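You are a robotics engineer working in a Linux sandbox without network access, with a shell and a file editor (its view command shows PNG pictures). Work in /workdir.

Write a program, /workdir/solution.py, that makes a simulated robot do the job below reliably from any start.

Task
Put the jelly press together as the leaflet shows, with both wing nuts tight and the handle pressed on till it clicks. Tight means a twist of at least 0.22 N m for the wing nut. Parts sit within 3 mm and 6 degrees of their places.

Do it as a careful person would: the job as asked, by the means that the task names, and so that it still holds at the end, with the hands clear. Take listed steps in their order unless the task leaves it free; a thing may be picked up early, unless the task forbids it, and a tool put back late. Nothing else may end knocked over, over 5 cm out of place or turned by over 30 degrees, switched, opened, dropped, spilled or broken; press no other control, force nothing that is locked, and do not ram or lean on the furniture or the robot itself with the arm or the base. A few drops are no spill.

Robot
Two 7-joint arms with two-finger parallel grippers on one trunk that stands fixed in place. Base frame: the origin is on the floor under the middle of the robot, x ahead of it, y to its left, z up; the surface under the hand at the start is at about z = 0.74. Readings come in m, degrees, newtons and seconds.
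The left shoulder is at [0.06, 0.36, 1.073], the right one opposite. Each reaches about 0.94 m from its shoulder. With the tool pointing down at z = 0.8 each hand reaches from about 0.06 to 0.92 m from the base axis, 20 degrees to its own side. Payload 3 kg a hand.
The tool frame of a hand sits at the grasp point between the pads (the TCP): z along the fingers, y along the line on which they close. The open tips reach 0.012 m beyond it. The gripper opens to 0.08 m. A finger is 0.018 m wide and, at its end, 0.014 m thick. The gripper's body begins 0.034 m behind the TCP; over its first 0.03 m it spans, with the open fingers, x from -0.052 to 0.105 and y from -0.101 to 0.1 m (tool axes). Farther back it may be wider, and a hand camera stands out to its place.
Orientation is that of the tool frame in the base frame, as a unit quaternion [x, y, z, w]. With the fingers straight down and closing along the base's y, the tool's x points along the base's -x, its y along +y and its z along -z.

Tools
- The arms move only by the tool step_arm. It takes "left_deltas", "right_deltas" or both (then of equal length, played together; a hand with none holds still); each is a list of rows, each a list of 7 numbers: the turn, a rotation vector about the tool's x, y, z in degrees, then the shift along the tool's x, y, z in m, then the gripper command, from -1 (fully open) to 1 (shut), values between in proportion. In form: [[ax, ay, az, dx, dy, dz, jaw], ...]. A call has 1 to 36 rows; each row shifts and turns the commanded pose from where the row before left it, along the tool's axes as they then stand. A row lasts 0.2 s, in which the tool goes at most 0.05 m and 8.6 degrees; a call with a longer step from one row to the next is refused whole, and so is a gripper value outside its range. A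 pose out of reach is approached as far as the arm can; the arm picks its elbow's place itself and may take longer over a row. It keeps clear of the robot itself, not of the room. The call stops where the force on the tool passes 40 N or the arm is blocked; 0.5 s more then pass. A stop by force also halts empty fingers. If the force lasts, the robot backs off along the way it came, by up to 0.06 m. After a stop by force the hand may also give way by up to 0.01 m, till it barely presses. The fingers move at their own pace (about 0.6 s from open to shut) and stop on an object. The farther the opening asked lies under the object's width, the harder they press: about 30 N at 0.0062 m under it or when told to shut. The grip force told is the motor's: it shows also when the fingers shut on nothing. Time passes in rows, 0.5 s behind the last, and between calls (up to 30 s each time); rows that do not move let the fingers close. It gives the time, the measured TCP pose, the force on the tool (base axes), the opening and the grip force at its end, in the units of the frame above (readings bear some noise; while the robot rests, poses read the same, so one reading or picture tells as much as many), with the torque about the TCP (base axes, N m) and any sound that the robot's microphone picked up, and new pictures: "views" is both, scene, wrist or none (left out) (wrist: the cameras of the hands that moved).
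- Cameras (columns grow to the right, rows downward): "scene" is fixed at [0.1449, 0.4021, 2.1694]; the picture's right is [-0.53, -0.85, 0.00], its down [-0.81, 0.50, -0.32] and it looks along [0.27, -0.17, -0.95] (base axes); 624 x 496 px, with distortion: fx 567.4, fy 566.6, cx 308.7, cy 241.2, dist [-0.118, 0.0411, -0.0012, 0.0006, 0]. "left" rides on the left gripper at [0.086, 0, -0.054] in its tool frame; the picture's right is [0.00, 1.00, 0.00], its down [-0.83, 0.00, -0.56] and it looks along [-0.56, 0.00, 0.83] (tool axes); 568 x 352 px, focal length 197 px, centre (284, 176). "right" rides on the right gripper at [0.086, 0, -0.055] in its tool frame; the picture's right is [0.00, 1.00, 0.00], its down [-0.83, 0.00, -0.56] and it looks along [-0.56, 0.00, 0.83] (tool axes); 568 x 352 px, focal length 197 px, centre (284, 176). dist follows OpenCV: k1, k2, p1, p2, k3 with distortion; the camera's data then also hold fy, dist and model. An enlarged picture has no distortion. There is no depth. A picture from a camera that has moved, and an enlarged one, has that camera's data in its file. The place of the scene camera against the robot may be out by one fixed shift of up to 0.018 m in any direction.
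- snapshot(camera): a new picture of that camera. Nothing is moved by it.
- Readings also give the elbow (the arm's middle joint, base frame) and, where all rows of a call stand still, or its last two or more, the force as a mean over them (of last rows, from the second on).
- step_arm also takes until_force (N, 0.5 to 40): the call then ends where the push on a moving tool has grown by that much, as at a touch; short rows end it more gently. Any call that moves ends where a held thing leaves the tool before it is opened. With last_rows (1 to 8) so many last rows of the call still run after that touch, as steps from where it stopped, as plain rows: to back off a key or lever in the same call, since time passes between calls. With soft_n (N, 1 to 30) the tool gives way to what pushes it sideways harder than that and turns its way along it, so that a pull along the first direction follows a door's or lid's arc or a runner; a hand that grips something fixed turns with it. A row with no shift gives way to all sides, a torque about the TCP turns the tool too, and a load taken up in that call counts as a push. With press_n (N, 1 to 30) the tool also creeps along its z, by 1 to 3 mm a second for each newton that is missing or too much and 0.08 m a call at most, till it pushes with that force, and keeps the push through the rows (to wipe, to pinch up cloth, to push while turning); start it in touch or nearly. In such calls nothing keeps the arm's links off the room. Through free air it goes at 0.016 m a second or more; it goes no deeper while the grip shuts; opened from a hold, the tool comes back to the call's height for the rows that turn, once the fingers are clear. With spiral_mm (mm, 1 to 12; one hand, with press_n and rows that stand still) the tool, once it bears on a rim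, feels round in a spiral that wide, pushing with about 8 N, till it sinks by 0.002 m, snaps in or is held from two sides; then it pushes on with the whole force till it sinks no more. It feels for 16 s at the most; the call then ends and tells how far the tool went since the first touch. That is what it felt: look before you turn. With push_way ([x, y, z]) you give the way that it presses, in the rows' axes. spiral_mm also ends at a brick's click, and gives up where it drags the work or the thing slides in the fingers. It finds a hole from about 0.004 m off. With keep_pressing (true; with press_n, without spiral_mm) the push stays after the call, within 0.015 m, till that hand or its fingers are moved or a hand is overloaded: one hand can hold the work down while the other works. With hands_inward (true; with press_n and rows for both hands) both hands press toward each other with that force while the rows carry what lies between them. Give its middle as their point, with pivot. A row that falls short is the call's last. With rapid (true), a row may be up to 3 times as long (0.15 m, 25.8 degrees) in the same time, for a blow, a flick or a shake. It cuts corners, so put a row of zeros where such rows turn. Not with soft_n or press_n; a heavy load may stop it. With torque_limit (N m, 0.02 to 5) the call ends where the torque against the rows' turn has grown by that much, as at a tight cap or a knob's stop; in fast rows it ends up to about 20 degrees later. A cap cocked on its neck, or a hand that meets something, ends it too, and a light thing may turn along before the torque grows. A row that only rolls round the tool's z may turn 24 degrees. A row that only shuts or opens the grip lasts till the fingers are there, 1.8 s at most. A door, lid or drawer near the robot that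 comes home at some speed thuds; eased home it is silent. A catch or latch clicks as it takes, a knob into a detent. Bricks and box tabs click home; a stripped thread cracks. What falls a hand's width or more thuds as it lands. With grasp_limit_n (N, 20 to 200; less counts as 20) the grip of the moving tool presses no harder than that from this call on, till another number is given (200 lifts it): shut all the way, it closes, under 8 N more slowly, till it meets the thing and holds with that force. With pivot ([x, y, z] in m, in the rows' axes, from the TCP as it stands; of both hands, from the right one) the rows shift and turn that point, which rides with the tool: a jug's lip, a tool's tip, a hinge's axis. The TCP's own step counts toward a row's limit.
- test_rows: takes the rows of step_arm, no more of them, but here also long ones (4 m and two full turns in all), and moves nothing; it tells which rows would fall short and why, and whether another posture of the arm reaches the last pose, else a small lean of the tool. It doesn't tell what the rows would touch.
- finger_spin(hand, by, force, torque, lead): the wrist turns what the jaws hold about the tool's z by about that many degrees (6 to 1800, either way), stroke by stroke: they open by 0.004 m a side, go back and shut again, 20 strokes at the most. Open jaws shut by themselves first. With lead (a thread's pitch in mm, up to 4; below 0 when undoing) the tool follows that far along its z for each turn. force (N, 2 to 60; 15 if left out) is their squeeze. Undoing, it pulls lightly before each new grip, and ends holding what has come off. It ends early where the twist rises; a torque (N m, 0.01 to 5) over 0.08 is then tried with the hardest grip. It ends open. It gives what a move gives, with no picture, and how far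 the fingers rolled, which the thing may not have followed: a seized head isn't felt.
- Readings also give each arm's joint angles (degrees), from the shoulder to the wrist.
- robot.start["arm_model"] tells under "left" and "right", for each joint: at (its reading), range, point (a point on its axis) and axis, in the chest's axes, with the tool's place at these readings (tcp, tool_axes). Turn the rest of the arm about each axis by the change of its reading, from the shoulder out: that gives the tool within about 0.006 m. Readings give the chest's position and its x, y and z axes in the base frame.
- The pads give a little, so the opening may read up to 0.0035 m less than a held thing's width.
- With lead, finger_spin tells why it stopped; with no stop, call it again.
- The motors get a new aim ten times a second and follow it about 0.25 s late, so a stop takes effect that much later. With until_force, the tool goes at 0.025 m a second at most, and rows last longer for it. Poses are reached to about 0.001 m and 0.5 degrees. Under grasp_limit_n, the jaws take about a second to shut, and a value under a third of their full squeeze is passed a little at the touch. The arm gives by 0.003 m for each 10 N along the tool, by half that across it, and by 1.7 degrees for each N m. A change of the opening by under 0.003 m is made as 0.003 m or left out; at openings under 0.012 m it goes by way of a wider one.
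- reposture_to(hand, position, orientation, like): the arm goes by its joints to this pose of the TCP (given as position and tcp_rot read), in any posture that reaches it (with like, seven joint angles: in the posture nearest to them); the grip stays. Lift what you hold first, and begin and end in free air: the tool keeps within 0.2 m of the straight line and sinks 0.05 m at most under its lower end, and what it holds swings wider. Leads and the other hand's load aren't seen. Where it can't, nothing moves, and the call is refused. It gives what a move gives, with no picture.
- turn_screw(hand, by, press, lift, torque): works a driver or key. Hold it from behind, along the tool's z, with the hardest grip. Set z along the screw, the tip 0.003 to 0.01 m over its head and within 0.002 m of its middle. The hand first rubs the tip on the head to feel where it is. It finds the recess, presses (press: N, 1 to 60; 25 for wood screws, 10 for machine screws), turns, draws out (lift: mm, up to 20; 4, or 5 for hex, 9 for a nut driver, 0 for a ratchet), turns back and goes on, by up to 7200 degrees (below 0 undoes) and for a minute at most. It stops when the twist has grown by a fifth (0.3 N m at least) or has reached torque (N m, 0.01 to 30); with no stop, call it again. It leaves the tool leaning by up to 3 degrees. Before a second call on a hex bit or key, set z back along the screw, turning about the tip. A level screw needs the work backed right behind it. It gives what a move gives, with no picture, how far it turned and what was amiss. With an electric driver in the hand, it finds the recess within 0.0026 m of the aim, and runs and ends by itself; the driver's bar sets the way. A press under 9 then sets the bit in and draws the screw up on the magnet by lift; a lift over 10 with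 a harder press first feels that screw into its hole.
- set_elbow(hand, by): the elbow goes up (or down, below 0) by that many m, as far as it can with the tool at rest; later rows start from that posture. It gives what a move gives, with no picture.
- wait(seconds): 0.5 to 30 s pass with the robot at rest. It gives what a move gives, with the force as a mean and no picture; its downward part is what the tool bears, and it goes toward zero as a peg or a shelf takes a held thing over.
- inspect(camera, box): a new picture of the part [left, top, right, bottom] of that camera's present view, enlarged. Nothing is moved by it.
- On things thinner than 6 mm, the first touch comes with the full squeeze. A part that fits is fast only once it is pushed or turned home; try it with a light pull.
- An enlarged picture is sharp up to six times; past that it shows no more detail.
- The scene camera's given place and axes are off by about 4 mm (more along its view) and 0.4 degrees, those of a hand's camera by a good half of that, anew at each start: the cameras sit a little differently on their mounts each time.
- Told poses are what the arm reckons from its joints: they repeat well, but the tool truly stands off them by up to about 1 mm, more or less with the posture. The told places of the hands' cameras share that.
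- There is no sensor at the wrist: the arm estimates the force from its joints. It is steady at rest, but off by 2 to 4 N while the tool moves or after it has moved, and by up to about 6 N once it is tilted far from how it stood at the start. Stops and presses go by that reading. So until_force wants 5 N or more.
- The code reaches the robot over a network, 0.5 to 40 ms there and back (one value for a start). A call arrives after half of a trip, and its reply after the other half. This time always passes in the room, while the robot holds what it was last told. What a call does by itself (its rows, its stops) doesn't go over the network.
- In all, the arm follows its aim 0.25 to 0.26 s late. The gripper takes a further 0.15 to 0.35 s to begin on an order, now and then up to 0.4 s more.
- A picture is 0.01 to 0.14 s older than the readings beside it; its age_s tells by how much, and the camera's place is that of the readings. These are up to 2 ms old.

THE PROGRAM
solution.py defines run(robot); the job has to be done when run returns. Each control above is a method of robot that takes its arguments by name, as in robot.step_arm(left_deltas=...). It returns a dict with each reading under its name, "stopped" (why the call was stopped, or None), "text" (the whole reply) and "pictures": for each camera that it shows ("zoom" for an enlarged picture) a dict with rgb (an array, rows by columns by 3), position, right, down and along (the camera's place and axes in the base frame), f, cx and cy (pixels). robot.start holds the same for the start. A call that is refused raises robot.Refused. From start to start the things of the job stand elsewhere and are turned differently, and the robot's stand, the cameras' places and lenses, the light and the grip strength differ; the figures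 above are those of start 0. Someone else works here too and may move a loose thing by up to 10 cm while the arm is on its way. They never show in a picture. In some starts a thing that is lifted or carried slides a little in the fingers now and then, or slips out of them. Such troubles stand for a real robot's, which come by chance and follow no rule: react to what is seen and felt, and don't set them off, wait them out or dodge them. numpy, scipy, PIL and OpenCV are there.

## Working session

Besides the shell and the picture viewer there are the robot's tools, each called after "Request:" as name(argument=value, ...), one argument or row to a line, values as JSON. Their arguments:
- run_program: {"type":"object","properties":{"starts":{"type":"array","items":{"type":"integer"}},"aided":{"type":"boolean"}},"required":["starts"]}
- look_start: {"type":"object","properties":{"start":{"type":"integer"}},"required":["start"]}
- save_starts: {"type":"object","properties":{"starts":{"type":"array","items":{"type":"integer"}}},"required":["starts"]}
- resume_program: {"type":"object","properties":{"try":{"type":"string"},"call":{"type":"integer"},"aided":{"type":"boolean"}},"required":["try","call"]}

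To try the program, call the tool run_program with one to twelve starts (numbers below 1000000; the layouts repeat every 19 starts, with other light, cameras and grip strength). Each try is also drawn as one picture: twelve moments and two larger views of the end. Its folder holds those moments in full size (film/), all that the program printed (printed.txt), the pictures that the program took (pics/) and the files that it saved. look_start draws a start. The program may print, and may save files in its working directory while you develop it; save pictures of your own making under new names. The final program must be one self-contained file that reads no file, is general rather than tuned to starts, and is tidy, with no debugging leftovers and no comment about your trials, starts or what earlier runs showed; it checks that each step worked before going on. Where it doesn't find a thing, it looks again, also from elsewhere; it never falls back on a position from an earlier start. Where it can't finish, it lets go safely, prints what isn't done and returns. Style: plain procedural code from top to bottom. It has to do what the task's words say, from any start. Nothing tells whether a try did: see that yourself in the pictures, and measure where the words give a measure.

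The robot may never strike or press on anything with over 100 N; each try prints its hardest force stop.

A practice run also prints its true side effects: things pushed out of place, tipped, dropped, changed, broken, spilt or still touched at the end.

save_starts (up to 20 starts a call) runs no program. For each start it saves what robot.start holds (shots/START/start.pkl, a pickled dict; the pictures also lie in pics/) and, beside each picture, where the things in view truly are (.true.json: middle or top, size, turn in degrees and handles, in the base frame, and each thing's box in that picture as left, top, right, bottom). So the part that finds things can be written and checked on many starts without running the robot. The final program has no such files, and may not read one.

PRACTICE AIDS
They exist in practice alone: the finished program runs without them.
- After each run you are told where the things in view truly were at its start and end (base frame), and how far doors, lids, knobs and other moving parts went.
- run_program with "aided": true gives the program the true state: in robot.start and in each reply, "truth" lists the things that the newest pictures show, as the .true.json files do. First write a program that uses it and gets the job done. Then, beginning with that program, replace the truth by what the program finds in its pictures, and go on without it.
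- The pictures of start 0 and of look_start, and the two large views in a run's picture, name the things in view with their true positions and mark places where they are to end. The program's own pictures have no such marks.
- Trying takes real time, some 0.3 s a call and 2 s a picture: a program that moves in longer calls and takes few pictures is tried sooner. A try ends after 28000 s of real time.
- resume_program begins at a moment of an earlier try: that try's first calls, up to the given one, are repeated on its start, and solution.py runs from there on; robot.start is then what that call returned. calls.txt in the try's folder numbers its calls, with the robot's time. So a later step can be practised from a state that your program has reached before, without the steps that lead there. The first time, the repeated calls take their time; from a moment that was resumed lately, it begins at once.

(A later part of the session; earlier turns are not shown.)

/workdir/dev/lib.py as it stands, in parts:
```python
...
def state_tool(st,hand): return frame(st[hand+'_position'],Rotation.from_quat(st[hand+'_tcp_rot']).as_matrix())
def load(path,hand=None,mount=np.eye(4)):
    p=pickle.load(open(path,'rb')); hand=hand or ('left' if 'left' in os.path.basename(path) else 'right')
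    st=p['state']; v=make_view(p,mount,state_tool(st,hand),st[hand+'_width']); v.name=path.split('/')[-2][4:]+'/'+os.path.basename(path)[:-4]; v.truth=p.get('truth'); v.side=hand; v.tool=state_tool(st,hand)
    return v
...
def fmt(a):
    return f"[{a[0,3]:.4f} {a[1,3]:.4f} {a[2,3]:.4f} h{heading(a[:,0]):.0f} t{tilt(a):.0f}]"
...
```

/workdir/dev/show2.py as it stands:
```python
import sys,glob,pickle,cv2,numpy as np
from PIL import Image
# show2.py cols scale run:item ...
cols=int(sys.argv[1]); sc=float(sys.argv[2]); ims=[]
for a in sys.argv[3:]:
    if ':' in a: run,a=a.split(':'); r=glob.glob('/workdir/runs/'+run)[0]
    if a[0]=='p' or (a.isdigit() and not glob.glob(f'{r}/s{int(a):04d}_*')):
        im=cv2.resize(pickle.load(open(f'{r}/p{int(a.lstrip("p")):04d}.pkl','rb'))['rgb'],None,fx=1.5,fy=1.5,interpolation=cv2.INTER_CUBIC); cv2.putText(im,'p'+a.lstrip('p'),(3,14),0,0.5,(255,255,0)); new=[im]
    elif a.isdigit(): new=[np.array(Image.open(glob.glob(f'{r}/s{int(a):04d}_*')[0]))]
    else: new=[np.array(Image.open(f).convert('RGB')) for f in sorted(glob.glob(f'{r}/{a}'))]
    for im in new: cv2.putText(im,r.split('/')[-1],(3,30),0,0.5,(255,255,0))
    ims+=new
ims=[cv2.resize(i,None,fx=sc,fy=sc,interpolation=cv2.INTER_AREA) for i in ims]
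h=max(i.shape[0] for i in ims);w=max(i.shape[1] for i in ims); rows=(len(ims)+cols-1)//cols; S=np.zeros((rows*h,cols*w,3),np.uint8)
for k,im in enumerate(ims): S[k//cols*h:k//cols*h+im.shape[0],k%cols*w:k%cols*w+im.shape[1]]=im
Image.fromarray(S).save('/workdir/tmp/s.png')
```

```bash
cd /workdir/runs && for s in 4 6 10; do echo "== $s"; grep -n -B1 -A4 "torque_limit': 0.8.*q\[.*\] ." 029_start$s/trace.txt | cut -d' ' -f1- | sed -E 's/^[0-9]+[-:]//; s/\{.torque_limit.: 0.8\}/TL/; s/q\[.*, (-?[0-9]+)\]/q7=\1/' | cut -c1-170 | head -24; done
```

```text
== 4
 454 t731 left 1  [0.5942 0.1735 0.9757 h-97 t180] w26.0 g0.1 F(1.2 -1.2 -2.0) T[0.16, -0.01, 0.07] q7=102 
 455 t735 left 19 TL [0.5972 0.1774 0.9761 h58 t180] w25.3 g12.8 F(-0.6 0.5 -0.5) T[0.17, -0.17, 0.37] q7=-100 stopped in row 18 (left hand): the torque grew by the amoun
 456 t736 left 1  [0.5972 0.1774 0.9762 h73 t180] w26.2 g0.1 F(0.9 -3.0 -1.8) T[0.48, 0.18, 0.03] q7=-86 
 457 t738 left 11 TL [0.5972 0.1776 0.9764 h55 t180] w27.0 g12.5 F(-0.8 0.5 -0.2) T[0.12, 0.07, 0.61] q7=-104 stopped in row 7 (left hand): the torque grew by the amount 
 458 t739 left 1  [0.5972 0.1777 0.9764 h64 t180] w21.7 g3.1 F(0.4 1.0 -3.1) T[0.03, -0.01, 0.14] q7=-95 stopped in row 1 (left hand): the held thing left the tool; the c
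 459 t740 left 1  [0.5972 0.1776 0.9764 h64 t180] w54.0 g0.0 F(0.1 1.0 -2.9) T[0.03, 0.01, 0.06] q7=-95 
 460 t741 left 2  [0.5969 0.1778 1.0161 h64 t180] w54.0 g0.0 F(0.7 -0.6 -3.1) T[0.12, 0.04, 0.04] q7=-96 
 462 t748 right 1  [0.3303 -0.6196 1.1495 h135 t180] w53.6 g0.1 F(-0.1 -0.7 -2.1) T[0.14, 0.1, 0.13] q7=2 
--
 606 t1006 right 1  [0.6044 -0.0141 0.9765 h46 t180] w26.4 g0.1 F(1.2 0.7 -1.4) T[0.03, 0.19, -0.07] q7=-186 
 607 t1010 right 19 TL [0.6052 -0.0140 0.9763 h-156 t180] w24.7 g11.5 F(0.8 0.6 -2.4) T[0.05, 0.03, 0.36] q7=7 stopped in row 18 (right hand): the torque grew by the amou
 608 t1011 right 1  [0.6053 -0.0143 0.9763 h-141 t180] w26.4 g0.0 F(0.7 0.2 -1.5) T[-0.05, 0.23, -0.16] q7=-7 
 609 t1013 right 11 TL [0.6053 -0.0138 0.9761 h-160 t180] w26.8 g16.3 F(1.5 1.6 -0.8) T[-0.07, 0.22, 0.65] q7=11 stopped in row 7 (right hand): the torque grew by the amo
 610 t1014 right 1  [0.6052 -0.0137 0.9761 h-150 t180] w22.4 g0.0 F(0.2 0.5 -0.9) T[0.08, 0.0, 0.02] q7=2 stopped in row 1 (right hand): the held thing left the tool; the
 611 t1015 right 1  [0.6052 -0.0137 0.9761 h-150 t180] w54.5 g0.0 F(0.1 0.7 -0.9) T[0.02, 0.0, 0.01] q7=2 
 612 t1016 right 3  [0.6052 -0.0141 1.0162 h-150 t180] w54.5 g0.0 F(-0.1 0.2 -1.9) T[0.08, 0.11, -0.08] q7=2 
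 614 t1018 right 1  [0.6052 -0.0140 1.0165 h-150 t180] w40.5 g0.2 F(-0.2 0.3 -1.6) T[0.08, 0.09, -0.07] q7=2 
== 6
 571 t915 left 1  [0.6138 0.1788 0.9757 h-95 t180] w26.3 g0.2 F(0.4 0.7 -1.3) T[-0.06, 0.0, 0.04] q7=104 
 572 t920 left 19 TL [0.6153 0.1805 0.9752 h63 t180] w26.3 g0.1 F(-0.5 0.2 -0.9) T[-0.16, -0.13, 0.21] q7=-95 stopped in row 18 (left hand): the torque grew by the amount
 573 t920 left 1  [0.6155 0.1813 0.9753 h78 t180] w26.3 g0.0 F(0.4 0.3 -1.5) T[-0.12, -0.11, 0.08] q7=-81 
 574 t922 left 11 TL [0.6154 0.1808 0.9756 h55 t180] w26.3 g12.2 F(-0.4 -0.7 -0.6) T[0.2, -0.13, 0.77] q7=-103 stopped in row 9 (left hand): the torque grew by the amount
 575 t923 left 1  [0.6152 0.1813 0.9756 h64 t180] w20.4 g12.7 F(1.1 2.4 -2.0) T[-0.17, -0.12, 0.39] q7=-94 stopped in row 1 (left hand): the held thing left the tool; the
 576 t924 left 1  [0.6152 0.1812 0.9756 h64 t180] w54.0 g0.1 F(-0.4 0.4 -1.0) T[-0.11, -0.08, 0.14] q7=-94 
 577 t925 left 3  [0.6152 0.1819 1.0154 h64 t180] w54.0 g0.1 F(-0.4 0.3 -1.8) T[0.0, -0.09, 0.12] q7=-95 
 579 t930 right 1  [0.3301 -0.6198 1.1502 h135 t180] w34.0 g0.1 F(-1.0 -0.7 -0.4) T[0.09, -0.15, -0.1] q7=2 
--
 705 t1154 right 1  [0.6001 -0.0079 0.9768 h47 t179] w26.3 g0.2 F(-0.7 -1.2 -1.0) T[0.05, -0.15, -0.11] q7=-186 
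 706 t1157 right 19 TL [0.6002 -0.0094 0.9767 h-59 t180] w25.5 g11.3 F(0.9 -1.3 -0.5) T[-0.06, 0.4, 0.32] q7=-85 stopped in row 10 (right hand): the torque grew by the am
 707 t1158 right 1  [0.6006 -0.0096 0.9769 h-45 t180] w25.9 g0.0 F(0.8 -1.1 0.7) T[0.1, 0.16, -0.06] q7=-98 
 708 t1160 right 11 TL [0.6003 -0.0095 0.9768 h-63 t180] w26.6 g12.6 F(0.8 -0.8 0.5) T[0.19, 0.08, 0.5] q7=-81 stopped in row 7 (right hand): the torque grew by the amoun
 709 t1160 right 1  [0.6010 -0.0102 0.9770 h-53 t180] w30.0 g0.0 F(0.4 -1.0 -0.2) T[0.16, 0.1, 0.0] q7=-90 stopped in row 1 (right hand): the held thing left the tool; th
 710 t1162 right 1  [0.6010 -0.0103 0.9770 h-54 t180] w54.0 g0.1 F(0.0 -0.5 -1.0) T[0.14, 0.05, 0.01] q7=-90 
 711 t1162 right 2  [0.6005 -0.0101 1.0165 h-53 t180] w54.0 g0.0 F(0.1 -1.2 0.5) T[0.17, 0.05, -0.01] q7=-91 
 713 t1170 right 1  [0.6007 -0.0102 1.0165 h-53 t180] w24.8 g0.0 F(0.1 -1.3 0.8) T[0.18, 0.06, 0.0] q7=-91 
== 10
 489 t741 right 1  [0.5596 0.1488 0.9769 h59 t180] w25.8 g0.0 F(0.9 0.3 1.2) T[0.02, -0.02, -0.02] q7=-182 
 490 t745 right 19 TL [0.5599 0.1493 0.9773 h-150 t180] w24.4 g11.0 F(1.3 0.7 2.0) T[-0.17, 0.2, 0.26] q7=16 stopped in row 19 (right hand): the torque grew by the amount
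 491 t746 right 1  [0.5599 0.1492 0.9772 h-136 t180] w26.4 g0.1 F(1.3 -0.4 0.1) T[0.07, 0.22, 0.0] q7=3 
 492 t748 right 11 TL [0.5598 0.1492 0.9773 h-155 t180] w26.4 g10.7 F(2.0 0.2 0.2) T[0.15, 0.16, 0.51] q7=21 stopped in row 8 (right hand): the torque grew by the amount 
 493 t749 right 1  [0.5598 0.1492 0.9774 h-145 t180] w19.9 g13.0 F(1.8 0.0 -0.5) T[0.07, 0.24, 0.33] q7=12 stopped in row 1 (right hand): the held thing left the tool; th
 494 t750 right 1  [0.5598 0.1492 0.9773 h-145 t180] w53.9 g0.0 F(1.5 1.3 0.3) T[-0.13, 0.25, 0.02] q7=12 
 495 t750 right 2  [0.5595 0.1488 1.0174 h-145 t180] w53.9 g0.0 F(0.5 -0.2 0.0) T[0.15, 0.09, -0.16] q7=12 
 497 t756 right 1  [0.5596 0.1490 1.0175 h-145 t180] w53.9 g0.1 F(0.4 -0.1 0.1) T[0.16, 0.1, -0.14] q7=12 
--
 654 t1049 right 1  [0.5929 -0.0377 0.9782 h45 t180] w26.1 g0.1 F(0.5 0.7 0.6) T[0.12, 0.03, -0.07] q7=-189 
 655 t1052 right 19 TL [0.5934 -0.0366 0.9782 h-96 t180] w23.2 g5.9 F(2.0 -0.8 0.8) T[0.18, 0.05, 0.06] q7=-52 stopped in row 13 (right hand): the torque grew by the amou
 656 t1054 right 1  [0.5935 -0.0367 0.9782 h-81 t180] w26.2 g0.0 F(1.0 0.3 -0.1) T[0.0, 0.07, -0.01] q7=-66 
 657 t1056 right 11 TL [0.5932 -0.0361 0.9781 h-103 t180] w26.7 g12.0 F(0.7 -0.2 0.7) T[0.08, 0.09, 0.46] q7=-45 stopped in row 8 (right hand): the torque grew by the amo
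 658 t1056 right 1  [0.5932 -0.0361 0.9782 h-94 t180] w21.7 g0.1 F(0.9 -0.5 0.0) T[0.22, 0.05, -0.08] q7=-54 stopped in row 1 (right hand): the held thing left the tool; 
 659 t1057 right 1  [0.5932 -0.0362 0.9782 h-94 t180] w53.7 g0.0 F(1.5 0.6 0.3) T[0.16, 0.15, -0.07] q7=-54 
 660 t1058 right 2  [0.5929 -0.0364 1.0185 h-94 t180] w53.7 g0.2 F(0.6 0.3 0.0) T[0.13, 0.01, -0.13] q7=-54 
 662 t1060 right 1  [0.5929 -0.0364 1.0184 h-94 t180] w39.8 g0.0 F(0.4 0.4 -0.1) T[0.13, 0.0, -0.11] q7=-54 
```

```bash
cd /workdir/runs && for s in 0 13; do echo "== $s"; grep -n -B1 -A4 "torque_limit': 0.8.*q\[.*\] ." 029_start$s/trace.txt | sed -E 's/^[0-9]+[-:]//; s/\{.torque_limit.: 0.8\}/TL/; s/q\[.*, (-?[0-9]+)\]/q7=\1/' | cut -c1-170 | head -30; done; echo; awk '/torque_limit.: 0.8/' 029_start4/trace.txt | sed -E 's/\{.torque_limit.: 0.8\}/TL/; s/q\[.*, (-?[0-9]+)\]/q7=\1/' | cut -c1-150 | head -16
```

```text
== 0
 609 t1025 left 1  [0.7612 0.2594 0.9756 h-149 t180] w25.7 g0.1 F(1.1 -0.3 2.1) T[-0.07, 0.19, 0.02] q7=38 
 610 t1028 left 19 TL [0.7620 0.2594 0.9755 h61 t180] w35.7 g0.0 F(1.1 -0.2 1.3) T[-0.03, 0.08, 0.0] q7=-104 stopped in row 14 (left hand): the torque grew by the amount 
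 611 t1029 left 1  [0.7621 0.2598 0.9755 h76 t180] w25.7 g0.0 F(0.6 -0.4 2.5) T[0.07, 0.11, -0.05] q7=-90 
 612 t1033 left 11 TL [0.7669 0.2650 0.9761 h37 t179] w29.6 g11.5 F(14.8 6.2 0.1) T[0.04, -0.13, 0.41] q7=-127 
 613 t1034 left 1  [0.7673 0.2660 0.9761 h37 t179] w54.3 g0.1 F(0.7 -0.2 1.0) T[-0.07, 0.03, -0.04] q7=-127 
 614 t1038 left 12  [0.7619 0.2594 0.9750 h-99 t180] w54.3 g0.0 F(1.5 0.9 1.6) T[-0.04, 0.25, -0.05] q7=85 
 615 t1039 left 1  [0.7623 0.2594 0.9754 h-99 t180] w26.3 g0.1 F(0.8 1.3 1.3) T[-0.08, 0.17, -0.08] q7=84 
 616 t1045 left 19 TL [0.7604 0.2475 0.9802 h43 t180] w26.6 g0.7 F(-3.3 -2.7 0.2) T[0.08, 0.05, 0.03] q7=-120 stopped in row 19 (left hand): the force on the tool passed 
 617 t1046 left 1  [0.7619 0.2498 0.9784 h59 t180] w26.4 g0.0 F(0.2 -0.2 0.7) T[0.0, -0.08, 0.06] q7=-106 
 618 t1049 left 11 TL [0.7592 0.2487 0.9783 h19 t180] w27.1 g2.3 F(-11.3 -0.1 4.5) T[0.05, 0.29, 0.23] q7=-143 
 619 t1051 left 1  [0.7601 0.2412 0.9785 h18 t179] w52.2 g0.1 F(3.9 -10.9 1.0) T[-0.36, -0.05, -0.08] q7=-143 
 620 t1054 left 12  [0.7649 0.2618 0.9813 h-116 t180] w54.8 g0.8 F(7.6 17.3 4.3) T[0.32, 0.13, -0.87] q7=69 
--
 633 t1086 left 1  [0.7645 0.2460 0.9810 h-123 t178] w25.9 g0.0 F(0.1 1.1 2.5) T[-0.15, 0.02, -0.05] q7=63 
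 634 t1089 left 19 TL [0.7674 0.2607 0.9813 h77 t178] w25.9 g0.0 F(0.4 0.5 0.1) T[-0.09, 0.0, -0.12] q7=-89 stopped in row 15 (left hand): the torque grew by the amount a
 635 t1090 left 1  [0.7677 0.2602 0.9815 h92 t178] w25.9 g0.1 F(1.4 1.0 2.7) T[-0.09, 0.18, -0.03] q7=-75 
 636 t1094 left 11 TL [0.7678 0.2603 0.9820 h53 t178] w25.9 g0.0 F(0.8 -0.4 1.6) T[0.0, 0.18, -0.06] q7=-112 
 637 t1095 left 1  [0.7642 0.2620 0.9848 h52 t177] w50.9 g0.0 F(-17.6 5.7 7.0) T[-0.22, -0.46, -0.25] q7=-112 
 638 t1096 left 3  [0.7679 0.2600 0.9820 h98 t178] w53.9 g0.0 F(1.2 -0.6 0.5) T[0.02, 0.23, 0.09] q7=-70 
== 13
 410 t635 left 1  [0.6263 0.1783 0.9766 h-155 t180] w26.0 g0.2 F(-1.6 0.3 0.7) T[0.07, -0.2, -0.01] q7=44 
 411 t638 left 19 TL [0.6287 0.1817 0.9764 h63 t180] w23.5 g8.4 F(0.9 -1.2 1.2) T[-0.03, -0.15, 0.44] q7=-95 stopped in row 13 (left hand): the torque grew by the amount 
 412 t639 left 1  [0.6285 0.1817 0.9762 h77 t180] w26.6 g0.1 F(-0.6 -1.8 1.6) T[0.11, 0.1, 0.17] q7=-81 
 413 t642 left 11 TL [0.6288 0.1819 0.9769 h55 t180] w27.7 g15.1 F(0.1 -1.5 0.2) T[0.04, -0.03, 0.61] q7=-103 stopped in row 8 (left hand): the torque grew by the amount 
 414 t642 left 1  [0.6288 0.1823 0.9768 h64 t180] w22.0 g4.8 F(0.3 0.1 2.1) T[0.03, 0.09, 0.18] q7=-94 stopped in row 1 (left hand): the held thing left the tool; the com
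 415 t643 left 1  [0.6288 0.1823 0.9768 h64 t180] w54.1 g0.0 F(-0.2 -0.1 1.0) T[0.07, 0.1, 0.03] q7=-94 
 416 t644 left 2  [0.6284 0.1822 1.0168 h64 t180] w54.1 g0.2 F(-0.2 -1.5 -0.9) T[0.23, 0.18, 0.14] q7=-96 
 418 t650 left 1  [0.6284 0.1822 1.0169 h64 t180] w54.1 g0.0 F(-0.3 -1.6 -0.8) T[0.22, 0.16, 0.17] q7=-96 
--
 517 t829 left 1  [0.6192 -0.0103 0.9767 h-173 t180] w26.2 g0.0 F(-0.5 -1.2 2.3) T[0.17, -0.1, 0.18] q7=41 
 518 t833 left 19 TL [0.6232 -0.0071 0.9771 h44 t180] w24.4 g9.5 F(-2.0 0.4 2.0) T[0.03, -0.22, 0.36] q7=-95 stopped in row 13 (left hand): the torque grew by the amount 
 519 t835 left 1  [0.6230 -0.0069 0.9770 h59 t180] w25.7 g0.1 F(-1.8 -2.3 0.1) T[0.3, -0.14, 0.15] q7=-81 
 520 t838 left 11 TL [0.6281 -0.0039 0.9771 h20 t180] w28.2 g19.0 F(11.0 1.1 2.3) T[0.11, -0.32, 0.38] q7=-118 
 521 t840 left 1  [0.6279 -0.0041 0.9772 h19 t180] w53.9 g0.0 F(-2.2 -0.7 1.4) T[0.1, -0.18, 0.08] q7=-118 
 522 t843 left 12  [0.6227 -0.0069 0.9773 h-115 t180] w53.9 g0.1 F(-0.7 1.2 1.4) T[-0.14, 0.06, 0.11] q7=96 
 523 t844 left 1  [0.6228 -0.0067 0.9774 h-116 t180] w26.0 g0.0 F(-1.8 -0.7 0.6) T[0.0, -0.03, 0.11] q7=95 
 524 t850 left 19 TL [0.6207 -0.0203 0.9799 h60 t179] w24.0 g0.0 F(12.2 -4.5 -2.1) T[-0.08, -0.1, 0.12] q7=-79 stopped in row 17 (left hand): the torque grew by the amoun
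 525 t850 left 1  [0.6221 -0.0170 0.9805 h75 t179] w23.8 g0.0 F(15.2 0.0 -1.5) T[0.23, 0.1, -0.06] q7=-65 
 526 t853 left 11 TL [0.6140 -0.0268 0.9822 h35 t179] w24.2 g0.0 F(-2.5 -15.2 2.3) T[0.01, -0.01, 0.3] q7=-102 
 527 t855 left 1  [0.6184 -0.0332 0.9856 h34 t178] w50.8 g0.0 F(11.5 -12.6 1.6) T[0.03, -0.22, -0.03] q7=-103 
 528 t856 left 3  [0.6233 -0.0138 0.9813 h80 t179] w51.7 g0.0 F(13.1 6.3 1.0) T[0.28, -0.09, -0.47] q7=-60 
--
 537 t876 left 1  [0.6166 -0.0231 0.9848 h-174 t179] w26.4 g2.6 F(-0.8 -4.3 3.2) T[-0.02, 0.12, -0.05] q7=42 
 538 t879 left 19 TL [0.6200 -0.0275 0.9913 h117 t179] w25.7 g0.8 F(0.2 -3.0 0.2) T[0.26, 0.25, 0.2] q7=-24 stopped in row 8 (left hand): the torque grew by the amount as
 539 t880 left 1  [0.6195 -0.0273 0.9899 h131 t179] w26.4 g3.1 F(-2.0 -4.2 -2.1) T[0.05, 0.09, 0.17] q7=-10 
 540 t882 left 11 TL [0.6206 -0.0307 0.9947 h109 t178] w25.7 g0.3 F(-1.4 -4.5 -0.7) T[0.03, -0.19, 0.18] q7=-31 stopped in row 8 (left hand): the torque grew by the amoun
 541 t882 left 1  [0.6215 -0.0310 0.9943 h118 t178] w25.5 g0.0 F(2.9 -1.4 -0.1) T[-0.1, 0.16, 0.16] q7=-22 
 542 t884 left 1  [0.6211 -0.0299 0.9947 h118 t178] w53.7 g0.0 F(0.6 -0.1 1.1) T[0.17, 0.2, 0.14] q7=-23 
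 543 t884 left 2  [0.6211 -0.0298 1.0341 h118 t178] w53.7 g0.0 F(-1.8 -1.7 1.0) T[0.23, -0.05, 0.08] q7=-23 
 545 t886 left 4  [0.6206 -0.0301 1.0738 h118 t178] w53.7 g0.0 F(-1.8 -1.0 -0.2) T[0.13, -0.11, 0.2] q7=-23 

 415 t640 left 19 TL [0.5948 0.1736 0.9760 h40 t180] w26.2 g0.2 F(0.0 0.0 -2.2) T[0.06, -0.16, 0.07] q7=-117 
 419 t649 left 19 TL [0.5944 0.1735 0.9760 h40 t180] w26.0 g0.4 F(2.0 -1.4 -1.2) T[0.3, 0.09, 0.14] q7=-118 
 423 t659 left 19 TL [0.5949 0.1735 0.9757 h40 t180] w26.2 g0.7 F(2.9 -0.3 -1.3) T[0.1, 0.13, 0.1] q7=-118 
 427 t668 left 19 TL [0.5949 0.1733 0.9762 h39 t180] w26.2 g0.4 F(2.9 -1.3 -1.8) T[0.14, 0.09, 0.0] q7=-118 
 431 t678 left 19 TL [0.5947 0.1736 0.9760 h39 t180] w26.8 g0.0 F(-0.6 0.3 -0.7) T[-0.05, -0.03, -0.01] q7=-119 
 435 t687 left 19 TL [0.5943 0.1729 0.9760 h39 t180] w26.0 g0.8 F(1.7 -0.8 -1.1) T[-0.01, -0.05, 0.17] q7=-119 
 439 t697 left 19 TL [0.5943 0.1733 0.9758 h39 t180] w26.2 g0.3 F(3.1 -0.1 -0.5) T[0.01, 0.23, 0.09] q7=-119 
 443 t706 left 19 TL [0.5949 0.1734 0.9761 h39 t180] w27.0 g0.9 F(1.6 1.2 -2.8) T[-0.04, -0.08, -0.05] q7=-119 
 447 t716 left 19 TL [0.5945 0.1730 0.9759 h38 t180] w26.2 g0.8 F(3.0 -2.2 -3.4) T[0.28, 0.1, 0.13] q7=-120 
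 451 t725 left 19 TL [0.5946 0.1736 0.9757 h38 t180] w26.0 g0.1 F(0.0 0.5 -1.4) T[0.07, 0.02, 0.01] q7=-120 
 455 t735 left 19 TL [0.5972 0.1774 0.9761 h58 t180] w25.3 g12.8 F(-0.6 0.5 -0.5) T[0.17, -0.17, 0.37] q7=-100 stopped in row 18 (left hand): the torq
 457 t738 left 11 TL [0.5972 0.1776 0.9764 h55 t180] w27.0 g12.5 F(-0.8 0.5 -0.2) T[0.12, 0.07, 0.61] q7=-104 stopped in row 7 (left hand): the torque
 567 t915 right 19 TL [0.6039 -0.0142 0.9767 h-176 t180] w26.6 g1.4 F(2.0 -2.3 -1.5) T[0.12, 0.18, 0.09] q7=26 
 571 t924 right 19 TL [0.6040 -0.0143 0.9768 h-176 t180] w25.8 g0.7 F(1.2 -1.1 -1.1) T[-0.02, 0.19, -0.04] q7=26 
 575 t934 right 19 TL [0.6047 -0.0145 0.9767 h-176 t180] w26.0 g1.0 F(1.4 -0.9 -0.5) T[-0.15, 0.15, -0.04] q7=26 
 579 t944 right 19 TL [0.6046 -0.0144 0.9768 h-177 t180] w26.4 g1.5 F(1.9 -1.9 -0.7) T[0.01, 0.07, 0.09] q7=28 
```

```bash
cd /workdir && grep -h HEARD runs/029_*/log.txt | awk '{$1="";print}' | sort | uniq -c; sed -n '515,519p' runs/029_start13/calls.txt; cat > solution.py <<'E'
import numpy as np
def run(robot):
    jaw = 1 - 0.026 / 0.04
    def go(angle, n, **o):
        r = robot.step_arm(left_deltas=[[0, 0, angle / n, 0, 0, 0, jaw]] * n, views="none", **o)
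        print(f"{angle:6.1f}", r["left_position"], "q7", r["left_joint angles"][6], "w", r["left_width"], "g", r["left_grip_force"], "F", r["left_contact_force"], "T", r["left_torque"], (r["stopped"] or "")[:50], [l for l in r["text"].splitlines() if l.startswith("heard")])
        return r
    go(100, 17)
    for k in range(30):
        r = go(2, 1)
        if r["left_grip_force"] > 18: break
    for k in range(8): go(-2, 1)
    for k in range(10): go(2, 1)
    go(-15, 3)
    go(30, 5, torque_limit=0.35)
    go(-15, 3)
E
```

```text
      6  HEARD heard: snap
      5  HEARD heard: thud
515 825.3 s step_arm
516 828.2 s step_arm
517 829.4 s step_arm
518 833.1 s step_arm
519 834.6 s step_arm
```

Request:
resume_program(
  try="029_start13",
  call=517,
  aided=true,
)

```text
start 13: the program ran to its end; ended at 876 s after 49 calls; force stops 0; side effects: none; picture: runs/031_start13/film.png
truly, at the start (base frame, m): press base middle [0.59, 0.085, 0.852], turned -92.0 degrees; juice cup middle [0.4, 0.401, 0.763], turned -88.0 degrees; juice pan middle [0.566, 0.335, 0.752], turned 166.0 degrees; oak stave middle [0.337, -0.002, 0.794], turned -5.0 degrees; oak stave middle [0.332, -0.064, 0.794], turned -5.0 degrees; oak stave middle [0.326, -0.126, 0.794], turned -5.0 degrees; oak stave middle [0.321, -0.188, 0.794], turned -5.0 degrees; oak stave middle [0.397, -0.008, 0.794], turned -5.0 degrees; oak stave middle [0.391, -0.069, 0.794], turned -5.0 degrees; oak stave middle [0.386, -0.131, 0.794], turned -5.0 degrees; oak stave middle [0.381, -0.193, 0.794], turned -5.0 degrees; basket hoop middle [0.523, -0.115, 0.748], turned -90.0 degrees; cross beam middle [0.433, -0.405, 0.781], turned -178.0 degrees; wing nut middle [0.584, 0.589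, 0.749], turned -15.0 degrees; wing nut middle [0.466, -0.214, 0.749], turned -108.0 degrees; press handle middle [0.67, -0.192, 0.754], turned -145.0 degrees
truly, at the end (base frame, m): press base middle [0.59, 0.085, 0.852], turned -92.0 degrees; juice cup middle [0.509, 0.088, 0.774], turned 105.0 degrees; juice pan middle [0.612, 0.085, 0.816], turned -92.0 degrees; oak stave middle [0.594, 0.118, 0.856], turned 133.0 degrees; oak stave middle [0.591, 0.052, 0.856], turned 43.0 degrees; oak stave middle [0.66, 0.116, 0.856], turned 43.0 degrees; oak stave middle [0.627, 0.131, 0.856], turned -92.0 degrees; basket hoop middle [0.626, 0.084, 0.892], turned -137.0 degrees; press ram middle [0.627, 0.083, 0.868], turned -180.0 degrees; cross beam middle [0.626, 0.084, 0.961], turned -92.0 degrees; wing nut middle [0.63, 0.179, 0.965], turned 103.0 degrees; wing nut middle [0.623, -0.011, 0.965], turned 80.0 degrees; press handle middle [0.67, -0.192, 0.754], turned -145.0 degrees; leaflet middle [0.871, 0.135, 0.873], turned -85.0 degrees; stave holder middle [0.359, -0.098, 0.749], turned -95.0 degrees; beam rest middle [0.558, -0.32, 0.755], turned -90.0 degrees
15.9 F [7.3, -3.4, 1.8] T [0.83, -0.08, 1.04]  []
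   2.0 [0.6234, -0.0075, 0.9768] q7 -99.5 w 0.0262 g 17.0 F [7.0, -2.8, 1.0] T [0.41, -0.12, 0.95]  []
   2.0 [0.6235, -0.0077, 0.9768] q7 -100.3 w 0.0249 g 27.6 F [-1.0, -2.3, 3.0] T [0.35, -0.01, 0.85] stopped in row 1 (left hand): the held thing left  []
  -2.0 [0.6236, -0.0074, 0.9767] q7 -98.6 w 0.0235 g 23.0 F [-1.2, -0.8, 3.3] T [0.43, -0.01, 0.72]  []
  -2.0 [0.6235, -0.0077, 0.9767] q7 -98.1 w 0.0255 g 0.1 F [-0.5, -0.9, 0.0] T [0.24, 0.19, 0.03]  []
  -2.0 [0.6234, -0.0079, 0.9766] q7 -96.2 w 0.0255 g 0.1 F [-0.4, -0.7, 1.0] T [0.2, 0.16, 0.04]  []
  -2.0 [0.6234, -0.0079, 0.9767] q7 -94.3 w 0.0255 g 0.0 F [0.2, -0.8, -0.2] T [0.17, 0.19, 0.14]  []
  -2.0 [0.6235, -0.0077, 0.9767] q7 -92.1 w 0.0255 g 0.1 F [-1.6, -0.9, 1.3] T [0.26, -0.07, 0.11]  []
  -2.0 [0.6236, -0.0076, 0.9766] q7 -90.5 w 0.0255 g 0.1 F [-0.7, -2.0, 0.8] T [0.32, -0.02, 0.11]  []
  -2.0 [0.6236, -0.0076, 0.9767] q7 -88.6 w 0.0255 g 0.0 F [-0.2, -2.3, 0.4] T [0.32, 0.06, 0.14]  []
  -2.0 [0.6235, -0.0077, 0.9768] q7 -86.7 w 0.0255 g 0.1 F [-0.2, -0.8, -0.3] T [0.16, -0.02, 0.18]  []
   2.0 [0.6235, -0.0077, 0.9769] q7 -88.5 w 0.0255 g 0.1 F [0.8, -1.7, -0.2] T [0.24, 0.1, 0.11]  []
   2.0 [0.6234, -0.0079, 0.9769] q7 -90.2 w 0.0255 g 0.1 F [0.4, -0.8, -1.4] T [0.13, 0.04, 0.07]  []
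   2.0 [0.6231, -0.0071, 0.977] q7 -92.4 w 0.0255 g 0.1 F [0.2, -2.1, 0.3] T [0.34, 0.12, 0.0]  []
   2.0 [0.623, -0.0072, 0.9771] q7 -94.4 w 0.0255 g 0.1 F [0.7, -1.2, 1.0] T [0.3, 0.17, 0.11]  []
   2.0 [0.6231, -0.0072, 0.9771] q7 -96.1 w 0.0255 g 0.1 F [-0.8, 0.6, 0.7] T [0.04, 0.02, 0.08]  []
   2.0 [0.6232, -0.0071, 0.9771] q7 -97.9 w 0.0255 g 0.1 F [-2.0, -0.7, -0.6] T [0.15, 0.02, 0.13]  []
   2.0 [0.6236, -0.007, 0.9771] q7 -99.9 w 0.0257 g 0.4 F [-2.1, -1.7, 1.0] T [0.24, -0.09, 0.13]  []
   2.0 [0.6241, -0.0067, 0.9771] q7 -100.4 w 0.0246 g 25.9 F [-0.6, -0.3, 2.5] T [0.33, 0.0, 0.99]  []
   2.0 [0.6242, -0.0068, 0.9771] q7 -101.8 w 0.0244 g 26.3 F [1.0, -1.5, 0.4] T [0.46, -0.08, 1.2]  []
   2.0 [0.6243, -0.0068, 0.9771] q7 -103.3 w 0.0246 g 26.2 F [1.9, -0.4, -1.1] T [0.45, -0.07, 1.28]  []
 -15.0 [0.6233, -0.0079, 0.9769] q7 -91.3 w 0.0257 g 0.1 F [-0.4, -2.6, 0.6] T [0.34, 0.0, 0.18]  []
  30.0 [0.6252, -0.0053, 0.977] q7 -106.4 w 0.0257 g 14.6 F [4.0, 0.7, 1.7] T [0.14, 0.11, 0.22] stopped in row 5 (left hand): the torque grew by t []
 -15.0 [0.6238, -0.007, 0.9764] q7 -92.3 w 0.026 g 0.1 F [-0.5, -1.3, -0.1] T [0.2, -0.01, 0.02]  []
```

```bash
cd /workdir; head -26 runs/031_start13/printed.txt | cut -c1-170
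```

```text
 100.0 [0.6204, -0.0083, 0.9764] q7 -54.3 w 0.0264 g 0.8 F [0.6, 2.4, 1.2] T [0.36, -0.05, 0.2]  []
   2.0 [0.6205, -0.0081, 0.9764] q7 -56.0 w 0.0264 g 1.4 F [1.7, 3.1, -0.8] T [0.29, -0.08, 0.27]  []
   2.0 [0.6212, -0.0079, 0.9766] q7 -58.0 w 0.0227 g 3.6 F [4.2, 2.8, 1.0] T [0.26, -0.15, 0.26]  []
   2.0 [0.6202, -0.0085, 0.9766] q7 -60.1 w 0.0266 g 1.7 F [3.8, 0.6, 1.0] T [0.33, -0.05, 0.16]  []
   2.0 [0.6206, -0.0081, 0.9766] q7 -61.8 w 0.0264 g 1.8 F [3.9, 2.1, -0.8] T [0.16, -0.05, 0.15]  []
   2.0 [0.6213, -0.0077, 0.9767] q7 -63.6 w 0.0264 g 8.6 F [3.7, 5.9, 3.2] T [-0.13, 0.31, 0.39]  []
   2.0 [0.6211, -0.0088, 0.9766] q7 -63.6 w 0.0264 g 0.5 F [0.3, -0.2, 0.6] T [0.09, 0.01, 0.17] stopped in row 1 (left hand): the held thing left  []
   2.0 [0.6214, -0.0084, 0.9766] q7 -65.4 w 0.0264 g 0.6 F [-1.6, -0.1, 2.1] T [0.06, -0.1, 0.19]  []
   2.0 [0.6213, -0.0079, 0.9768] q7 -67.4 w 0.0268 g 1.5 F [1.7, -0.5, 0.8] T [0.12, -0.1, 0.2]  []
   2.0 [0.62, -0.0087, 0.9763] q7 -69.4 w 0.0297 g 0.5 F [0.2, -1.4, 1.9] T [0.31, 0.01, 0.19]  []
   2.0 [0.6213, -0.0084, 0.9768] q7 -71.3 w 0.0271 g 1.7 F [2.5, 1.2, -1.4] T [-0.01, -0.09, 0.2]  []
   2.0 [0.6217, -0.0081, 0.9767] q7 -73.0 w 0.0271 g 2.3 F [2.2, -0.4, -0.5] T [0.05, -0.11, 0.17]  []
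   2.0 [0.6209, -0.0088, 0.9766] q7 -74.1 w 0.0262 g 2.3 F [4.5, 0.9, -1.1] T [0.1, 0.15, 0.07]  []
   2.0 [0.6213, -0.0083, 0.9767] q7 -76.7 w 0.0264 g 1.6 F [4.4, -0.1, -0.3] T [0.17, 0.19, 0.09]  []
   2.0 [0.6217, -0.008, 0.9767] q7 -78.4 w 0.0264 g 2.1 F [3.7, -0.4, 0.5] T [0.19, 0.03, 0.15]  []
   2.0 [0.6224, -0.0076, 0.9763] q7 -80.5 w 0.0264 g 2.5 F [1.8, 0.9, 1.1] T [0.27, -0.18, 0.19]  []
   2.0 [0.6226, -0.0078, 0.9764] q7 -81.9 w 0.0255 g 15.0 F [4.7, 1.9, -0.2] T [0.01, -0.03, 0.59]  []
   2.0 [0.6227, -0.0078, 0.9764] q7 -83.3 w 0.0253 g 14.8 F [7.0, -2.6, -1.3] T [0.17, -0.04, 0.67]  []
   2.0 [0.6228, -0.0077, 0.9763] q7 -85.2 w 0.0253 g 13.9 F [7.0, -0.9, -0.7] T [-0.13, -0.04, 0.78]  []
   2.0 [0.6229, -0.0077, 0.9763] q7 -86.9 w 0.0255 g 14.4 F [5.0, -1.6, -0.9] T [0.28, -0.06, 0.81]  []
   2.0 [0.6229, -0.0078, 0.9766] q7 -89.0 w 0.0255 g 14.5 F [3.5, -2.0, 0.5] T [0.03, -0.17, 0.92]  []
   2.0 [0.623, -0.0078, 0.9766] q7 -90.4 w 0.0255 g 15.1 F [5.5, -2.3, 0.2] T [0.24, -0.17, 0.97]  []
   2.0 [0.6231, -0.0078, 0.9766] q7 -92.6 w 0.0255 g 15.4 F [7.1, -2.0, -0.6] T [0.03, -0.32, 0.91]  []
   2.0 [0.6232, -0.0077, 0.9767] q7 -94.2 w 0.0257 g 15.7 F [5.6, -0.9, 0.8] T [0.06, -0.32, 0.94]  []
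   2.0 [0.6233, -0.0077, 0.9767] q7 -96.1 w 0.026 g 16.1 F [7.9, -3.0, 0.0] T [0.68, -0.15, 0.96]  []
   2.0 [0.6233, -0.0075, 0.9767] q7 -98.0 w 0.026 g 15.9 F [7.3, -3.4, 1.8] T [0.83, -0.08, 1.04]  []
```

```bash
cd /workdir/dev && cat > t21.py <<'E'
exec(open('/workdir/dev/lib.py').read())
for f in sorted(glob.glob('/workdir/runs/029_start13/p0*.pkl'))[::1]:
    n=int(f[-8:-4])
    if n<300 or n>520: continue
    p=pickle.load(open(f,'rb')); b=p['things'][0][1]; st=p['state']
    print(n,p['side'],fmt(b),fmt(state_tool(st,p['side'])),np.round(p['mount'][:3,3]*1e3,1))
E
python t21.py; awk '$1>=470 && $1<=482' ../runs/029_start13/trace.txt | cut -c1-190
```

```text
302 right [0.6262 0.0843 0.7388 h-92 t0] [0.6251 0.0846 1.0442 h178 t180] [0.2 0.6 1.4]
307 right [0.6266 0.0848 0.7397 h-92 t0] [0.6253 0.0842 1.0630 h178 t180] [0.2 0.6 1.4]
314 left [0.6261 0.0848 0.7395 h-92 t0] [0.5836 0.5859 0.8270 h-105 t156] [-1.3  1.1 -4.5]
317 left [0.6261 0.0848 0.7395 h-92 t0] [0.5826 0.5869 0.7570 h-106 t156] [-1.3  1.1 -4.5]
323 left [0.6261 0.0848 0.7395 h-92 t0] [0.5185 -0.1028 1.0584 h1 t130] [-1.3  1.1 -4.5]
335 left [0.6261 0.0848 0.7395 h-92 t0] [0.5223 -0.1020 0.8318 h180 t180] [-1.3  1.1 -4.5]
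338 left [0.6261 0.0848 0.7395 h-92 t0] [0.5246 -0.1011 0.7611 h-180 t179] [-1.3  1.1 -4.5]
343 left [0.6261 0.0848 0.7395 h-92 t0] [0.6304 0.1800 1.0916 h178 t180] [-1.3  1.1 -4.5]
347 left [0.6266 0.0845 0.7392 h-92 t0] [0.6306 0.1789 1.0003 h-122 t179] [-1.3  1.1 -4.5]
360 left [0.6245 0.0855 0.7397 h-92 t0] [0.6278 0.1800 1.0421 h-3 t179] [-1.3  1.1 -4.5]
362 left [0.6213 0.0830 0.7396 h-92 t0] [0.6279 0.1798 1.0420 h-3 t179] [-1.3  1.1 -4.5]
417 left [0.6207 0.0824 0.7397 h-92 t0] [0.6284 0.1822 1.0168 h64 t180] [-1.3  1.1 -4.5]
421 left [0.6233 0.0802 0.7397 h-92 t0] [0.4645 -0.2128 0.8278 h162 t164] [-1.3  1.1 -4.5]
424 left [0.6233 0.0802 0.7397 h-92 t0] [0.4685 -0.2153 0.7563 h162 t166] [-1.3  1.1 -4.5]
430 left [0.6233 0.0802 0.7397 h-92 t0] [0.5283 -0.1301 0.9063 h1 t131] [-1.3  1.1 -4.5]
442 left [0.6233 0.0802 0.7397 h-92 t0] [0.5316 -0.1293 0.8321 h-180 t180] [-1.3  1.1 -4.5]
445 left [0.6233 0.0802 0.7397 h-92 t0] [0.5348 -0.1281 0.7613 h-180 t179] [-1.3  1.1 -4.5]
450 left [0.6233 0.0802 0.7397 h-92 t0] [0.6203 -0.0129 1.0617 h178 t179] [-1.3  1.1 -4.5]
454 left [0.6267 0.0836 0.7389 h-92 t0] [0.6232 -0.0100 1.0005 h-139 t180] [-1.3  1.1 -4.5]
467 left [0.6261 0.0849 0.7395 h-92 t0] [0.6216 -0.0087 1.0418 h-18 t179] [-1.3  1.1 -4.5]
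469 left [0.6215 0.0832 0.7391 h-92 t0] [0.6214 -0.0088 1.0423 h-18 t179] [-1.3  1.1 -4.5]
 470 t722 left 5  [0.6218 -0.0092 1.0428 h72 t179] w53.0 g0.1 F(-2.5 -1.1 0.3) T[0.01, -0.1, 0.03] q[17, 25, 20, 90, -8, 68, -70] 
 471 t723 left 2  [0.6185 -0.0093 1.0069 h71 t180] w53.0 g0.0 F(-1.5 -0.9 1.8) T[0.22, 0.08, 0.32] q[17, 26, 20, 94, -9, 62, -70] 
 472 t724 left 7 {'until_force': 8} [0.6191 -0.0101 0.9772 h71 t180] w53.0 g0.0 F(0.0 -0.3 2.8) T[0.12, 0.07, 0.08] q[17, 28, 19, 96, -10, 58, -69] 
 473 t726 left 1  [0.6196 -0.0104 0.9772 h71 t180] w26.4 g0.8 F(0.9 -0.8 2.1) T[0.05, -0.05, 0.1] q[17, 28, 19, 96, -10, 58, -69] 
 474 t728 left 10 {'torque_limit': 0.8} [0.6187 -0.0102 0.9770 h-37 t180] w26.4 g0.0 F(0.4 -3.5 0.0) T[0.25, 0.05, 0.13] q[2, 32, 37, 95, -21, 60, -171] 
 475 t729 left 1  [0.6187 -0.0101 0.9770 h-37 t180] w54.3 g0.2 F(-0.6 -2.5 -0.4) T[0.31, 0.02, 0.12] q[2, 32, 37, 95, -21, 60, -171] 
 476 t732 left 12  [0.6191 -0.0106 0.9765 h-172 t180] w54.3 g0.1 F(0.4 1.6 0.4) T[-0.17, 0.25, 0.03] q[32, 26, 2, 96, -1, 58, 43] 
 477 t733 left 1  [0.6189 -0.0103 0.9767 h-172 t180] w26.4 g0.0 F(-1.0 0.1 0.7) T[0.01, 0.11, 0.0] q[31, 26, 2, 96, -1, 58, 42] 
 478 t738 left 19 {'torque_limit': 0.8} [0.6186 -0.0105 0.9771 h-37 t180] w26.2 g0.5 F(-0.9 -1.3 0.0) T[-0.01, 0.21, 0.19] q[3, 32, 37, 95, -21, 60, -171] 
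 479 t739 left 1  [0.6189 -0.0101 0.9769 h-37 t180] w54.1 g0.0 F(-0.4 -0.7 -1.3) T[0.09, 0.2, 0.17] q[3, 32, 37, 95, -21, 60, -171] 
 480 t742 left 12  [0.6184 -0.0099 0.9762 h-172 t180] w54.1 g0.1 F(-1.0 0.5 2.3) T[-0.06, 0.02, 0.08] q[32, 26, 2, 96, -1, 58, 43] 
 481 t743 left 1  [0.6184 -0.0101 0.9763 h-172 t180] w26.2 g0.0 F(-0.8 1.2 1.4) T[-0.17, 0.04, 0.13] q[32, 26, 2, 96, -1, 58, 42] 
 482 t747 left 19 {'torque_limit': 0.8} [0.6185 -0.0104 0.9766 h-37 t180] w26.2 g0.1 F(0.6 -1.0 -0.4) T[0.18, 0.23, 0.2] q[3, 31, 36, 95, -21, 60, -171] 
```

```bash
cd /workdir && awk '$1>=443 && $1<=470' runs/029_start13/log.txt | cut -c1-150; python dev/show2.py 2 1 029_start13:360 467 454 417
```

```text
 445   between 0.85 (-0.5 -0.2 -0.4 -0.1 0.3 -0.3)
 446 gripped nut 41.60 41.10 (0.1 1.2 0.6 -0.2 0.1 -0.1)
 450   load 0.90 (-0.9 0.2 0.4 0.7 0.2 -0.3)
 450   place 0.95 (-3.4 2.8 -0.8 -0.0 0.0 -0.3)
 454   load 0.89 (0.4 0.9 -0.0 0.2 -0.3 0.7)
 454   place 0.84 (-0.7 -1.0 0.4 0.1 0.1 -0.1)
 455   above (-0.0 0.1 -0.0 0.2 -0.1 -0.3)
 456   down (-0.3 -1.1 -7.1 0.2 -0.1 -0.3) (-2.5 -0.4 1.5)
 464   pull 0.00 (4.7 -7.1 -0.1) 6.14
 467   place 0.68 (2.1 -3.0 -0.5 -0.1 0.0 0.6)
 467   seated 0.93 (0.4 0.4 6.4 -0.7 0.3 -16.8)
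 469   place 0.79 (0.2 -0.2 -0.1 -0.2 0.1 -0.1)
 469   seated 0.94 (0.3 0.5 6.9 -0.7 0.3 -16.8)
```

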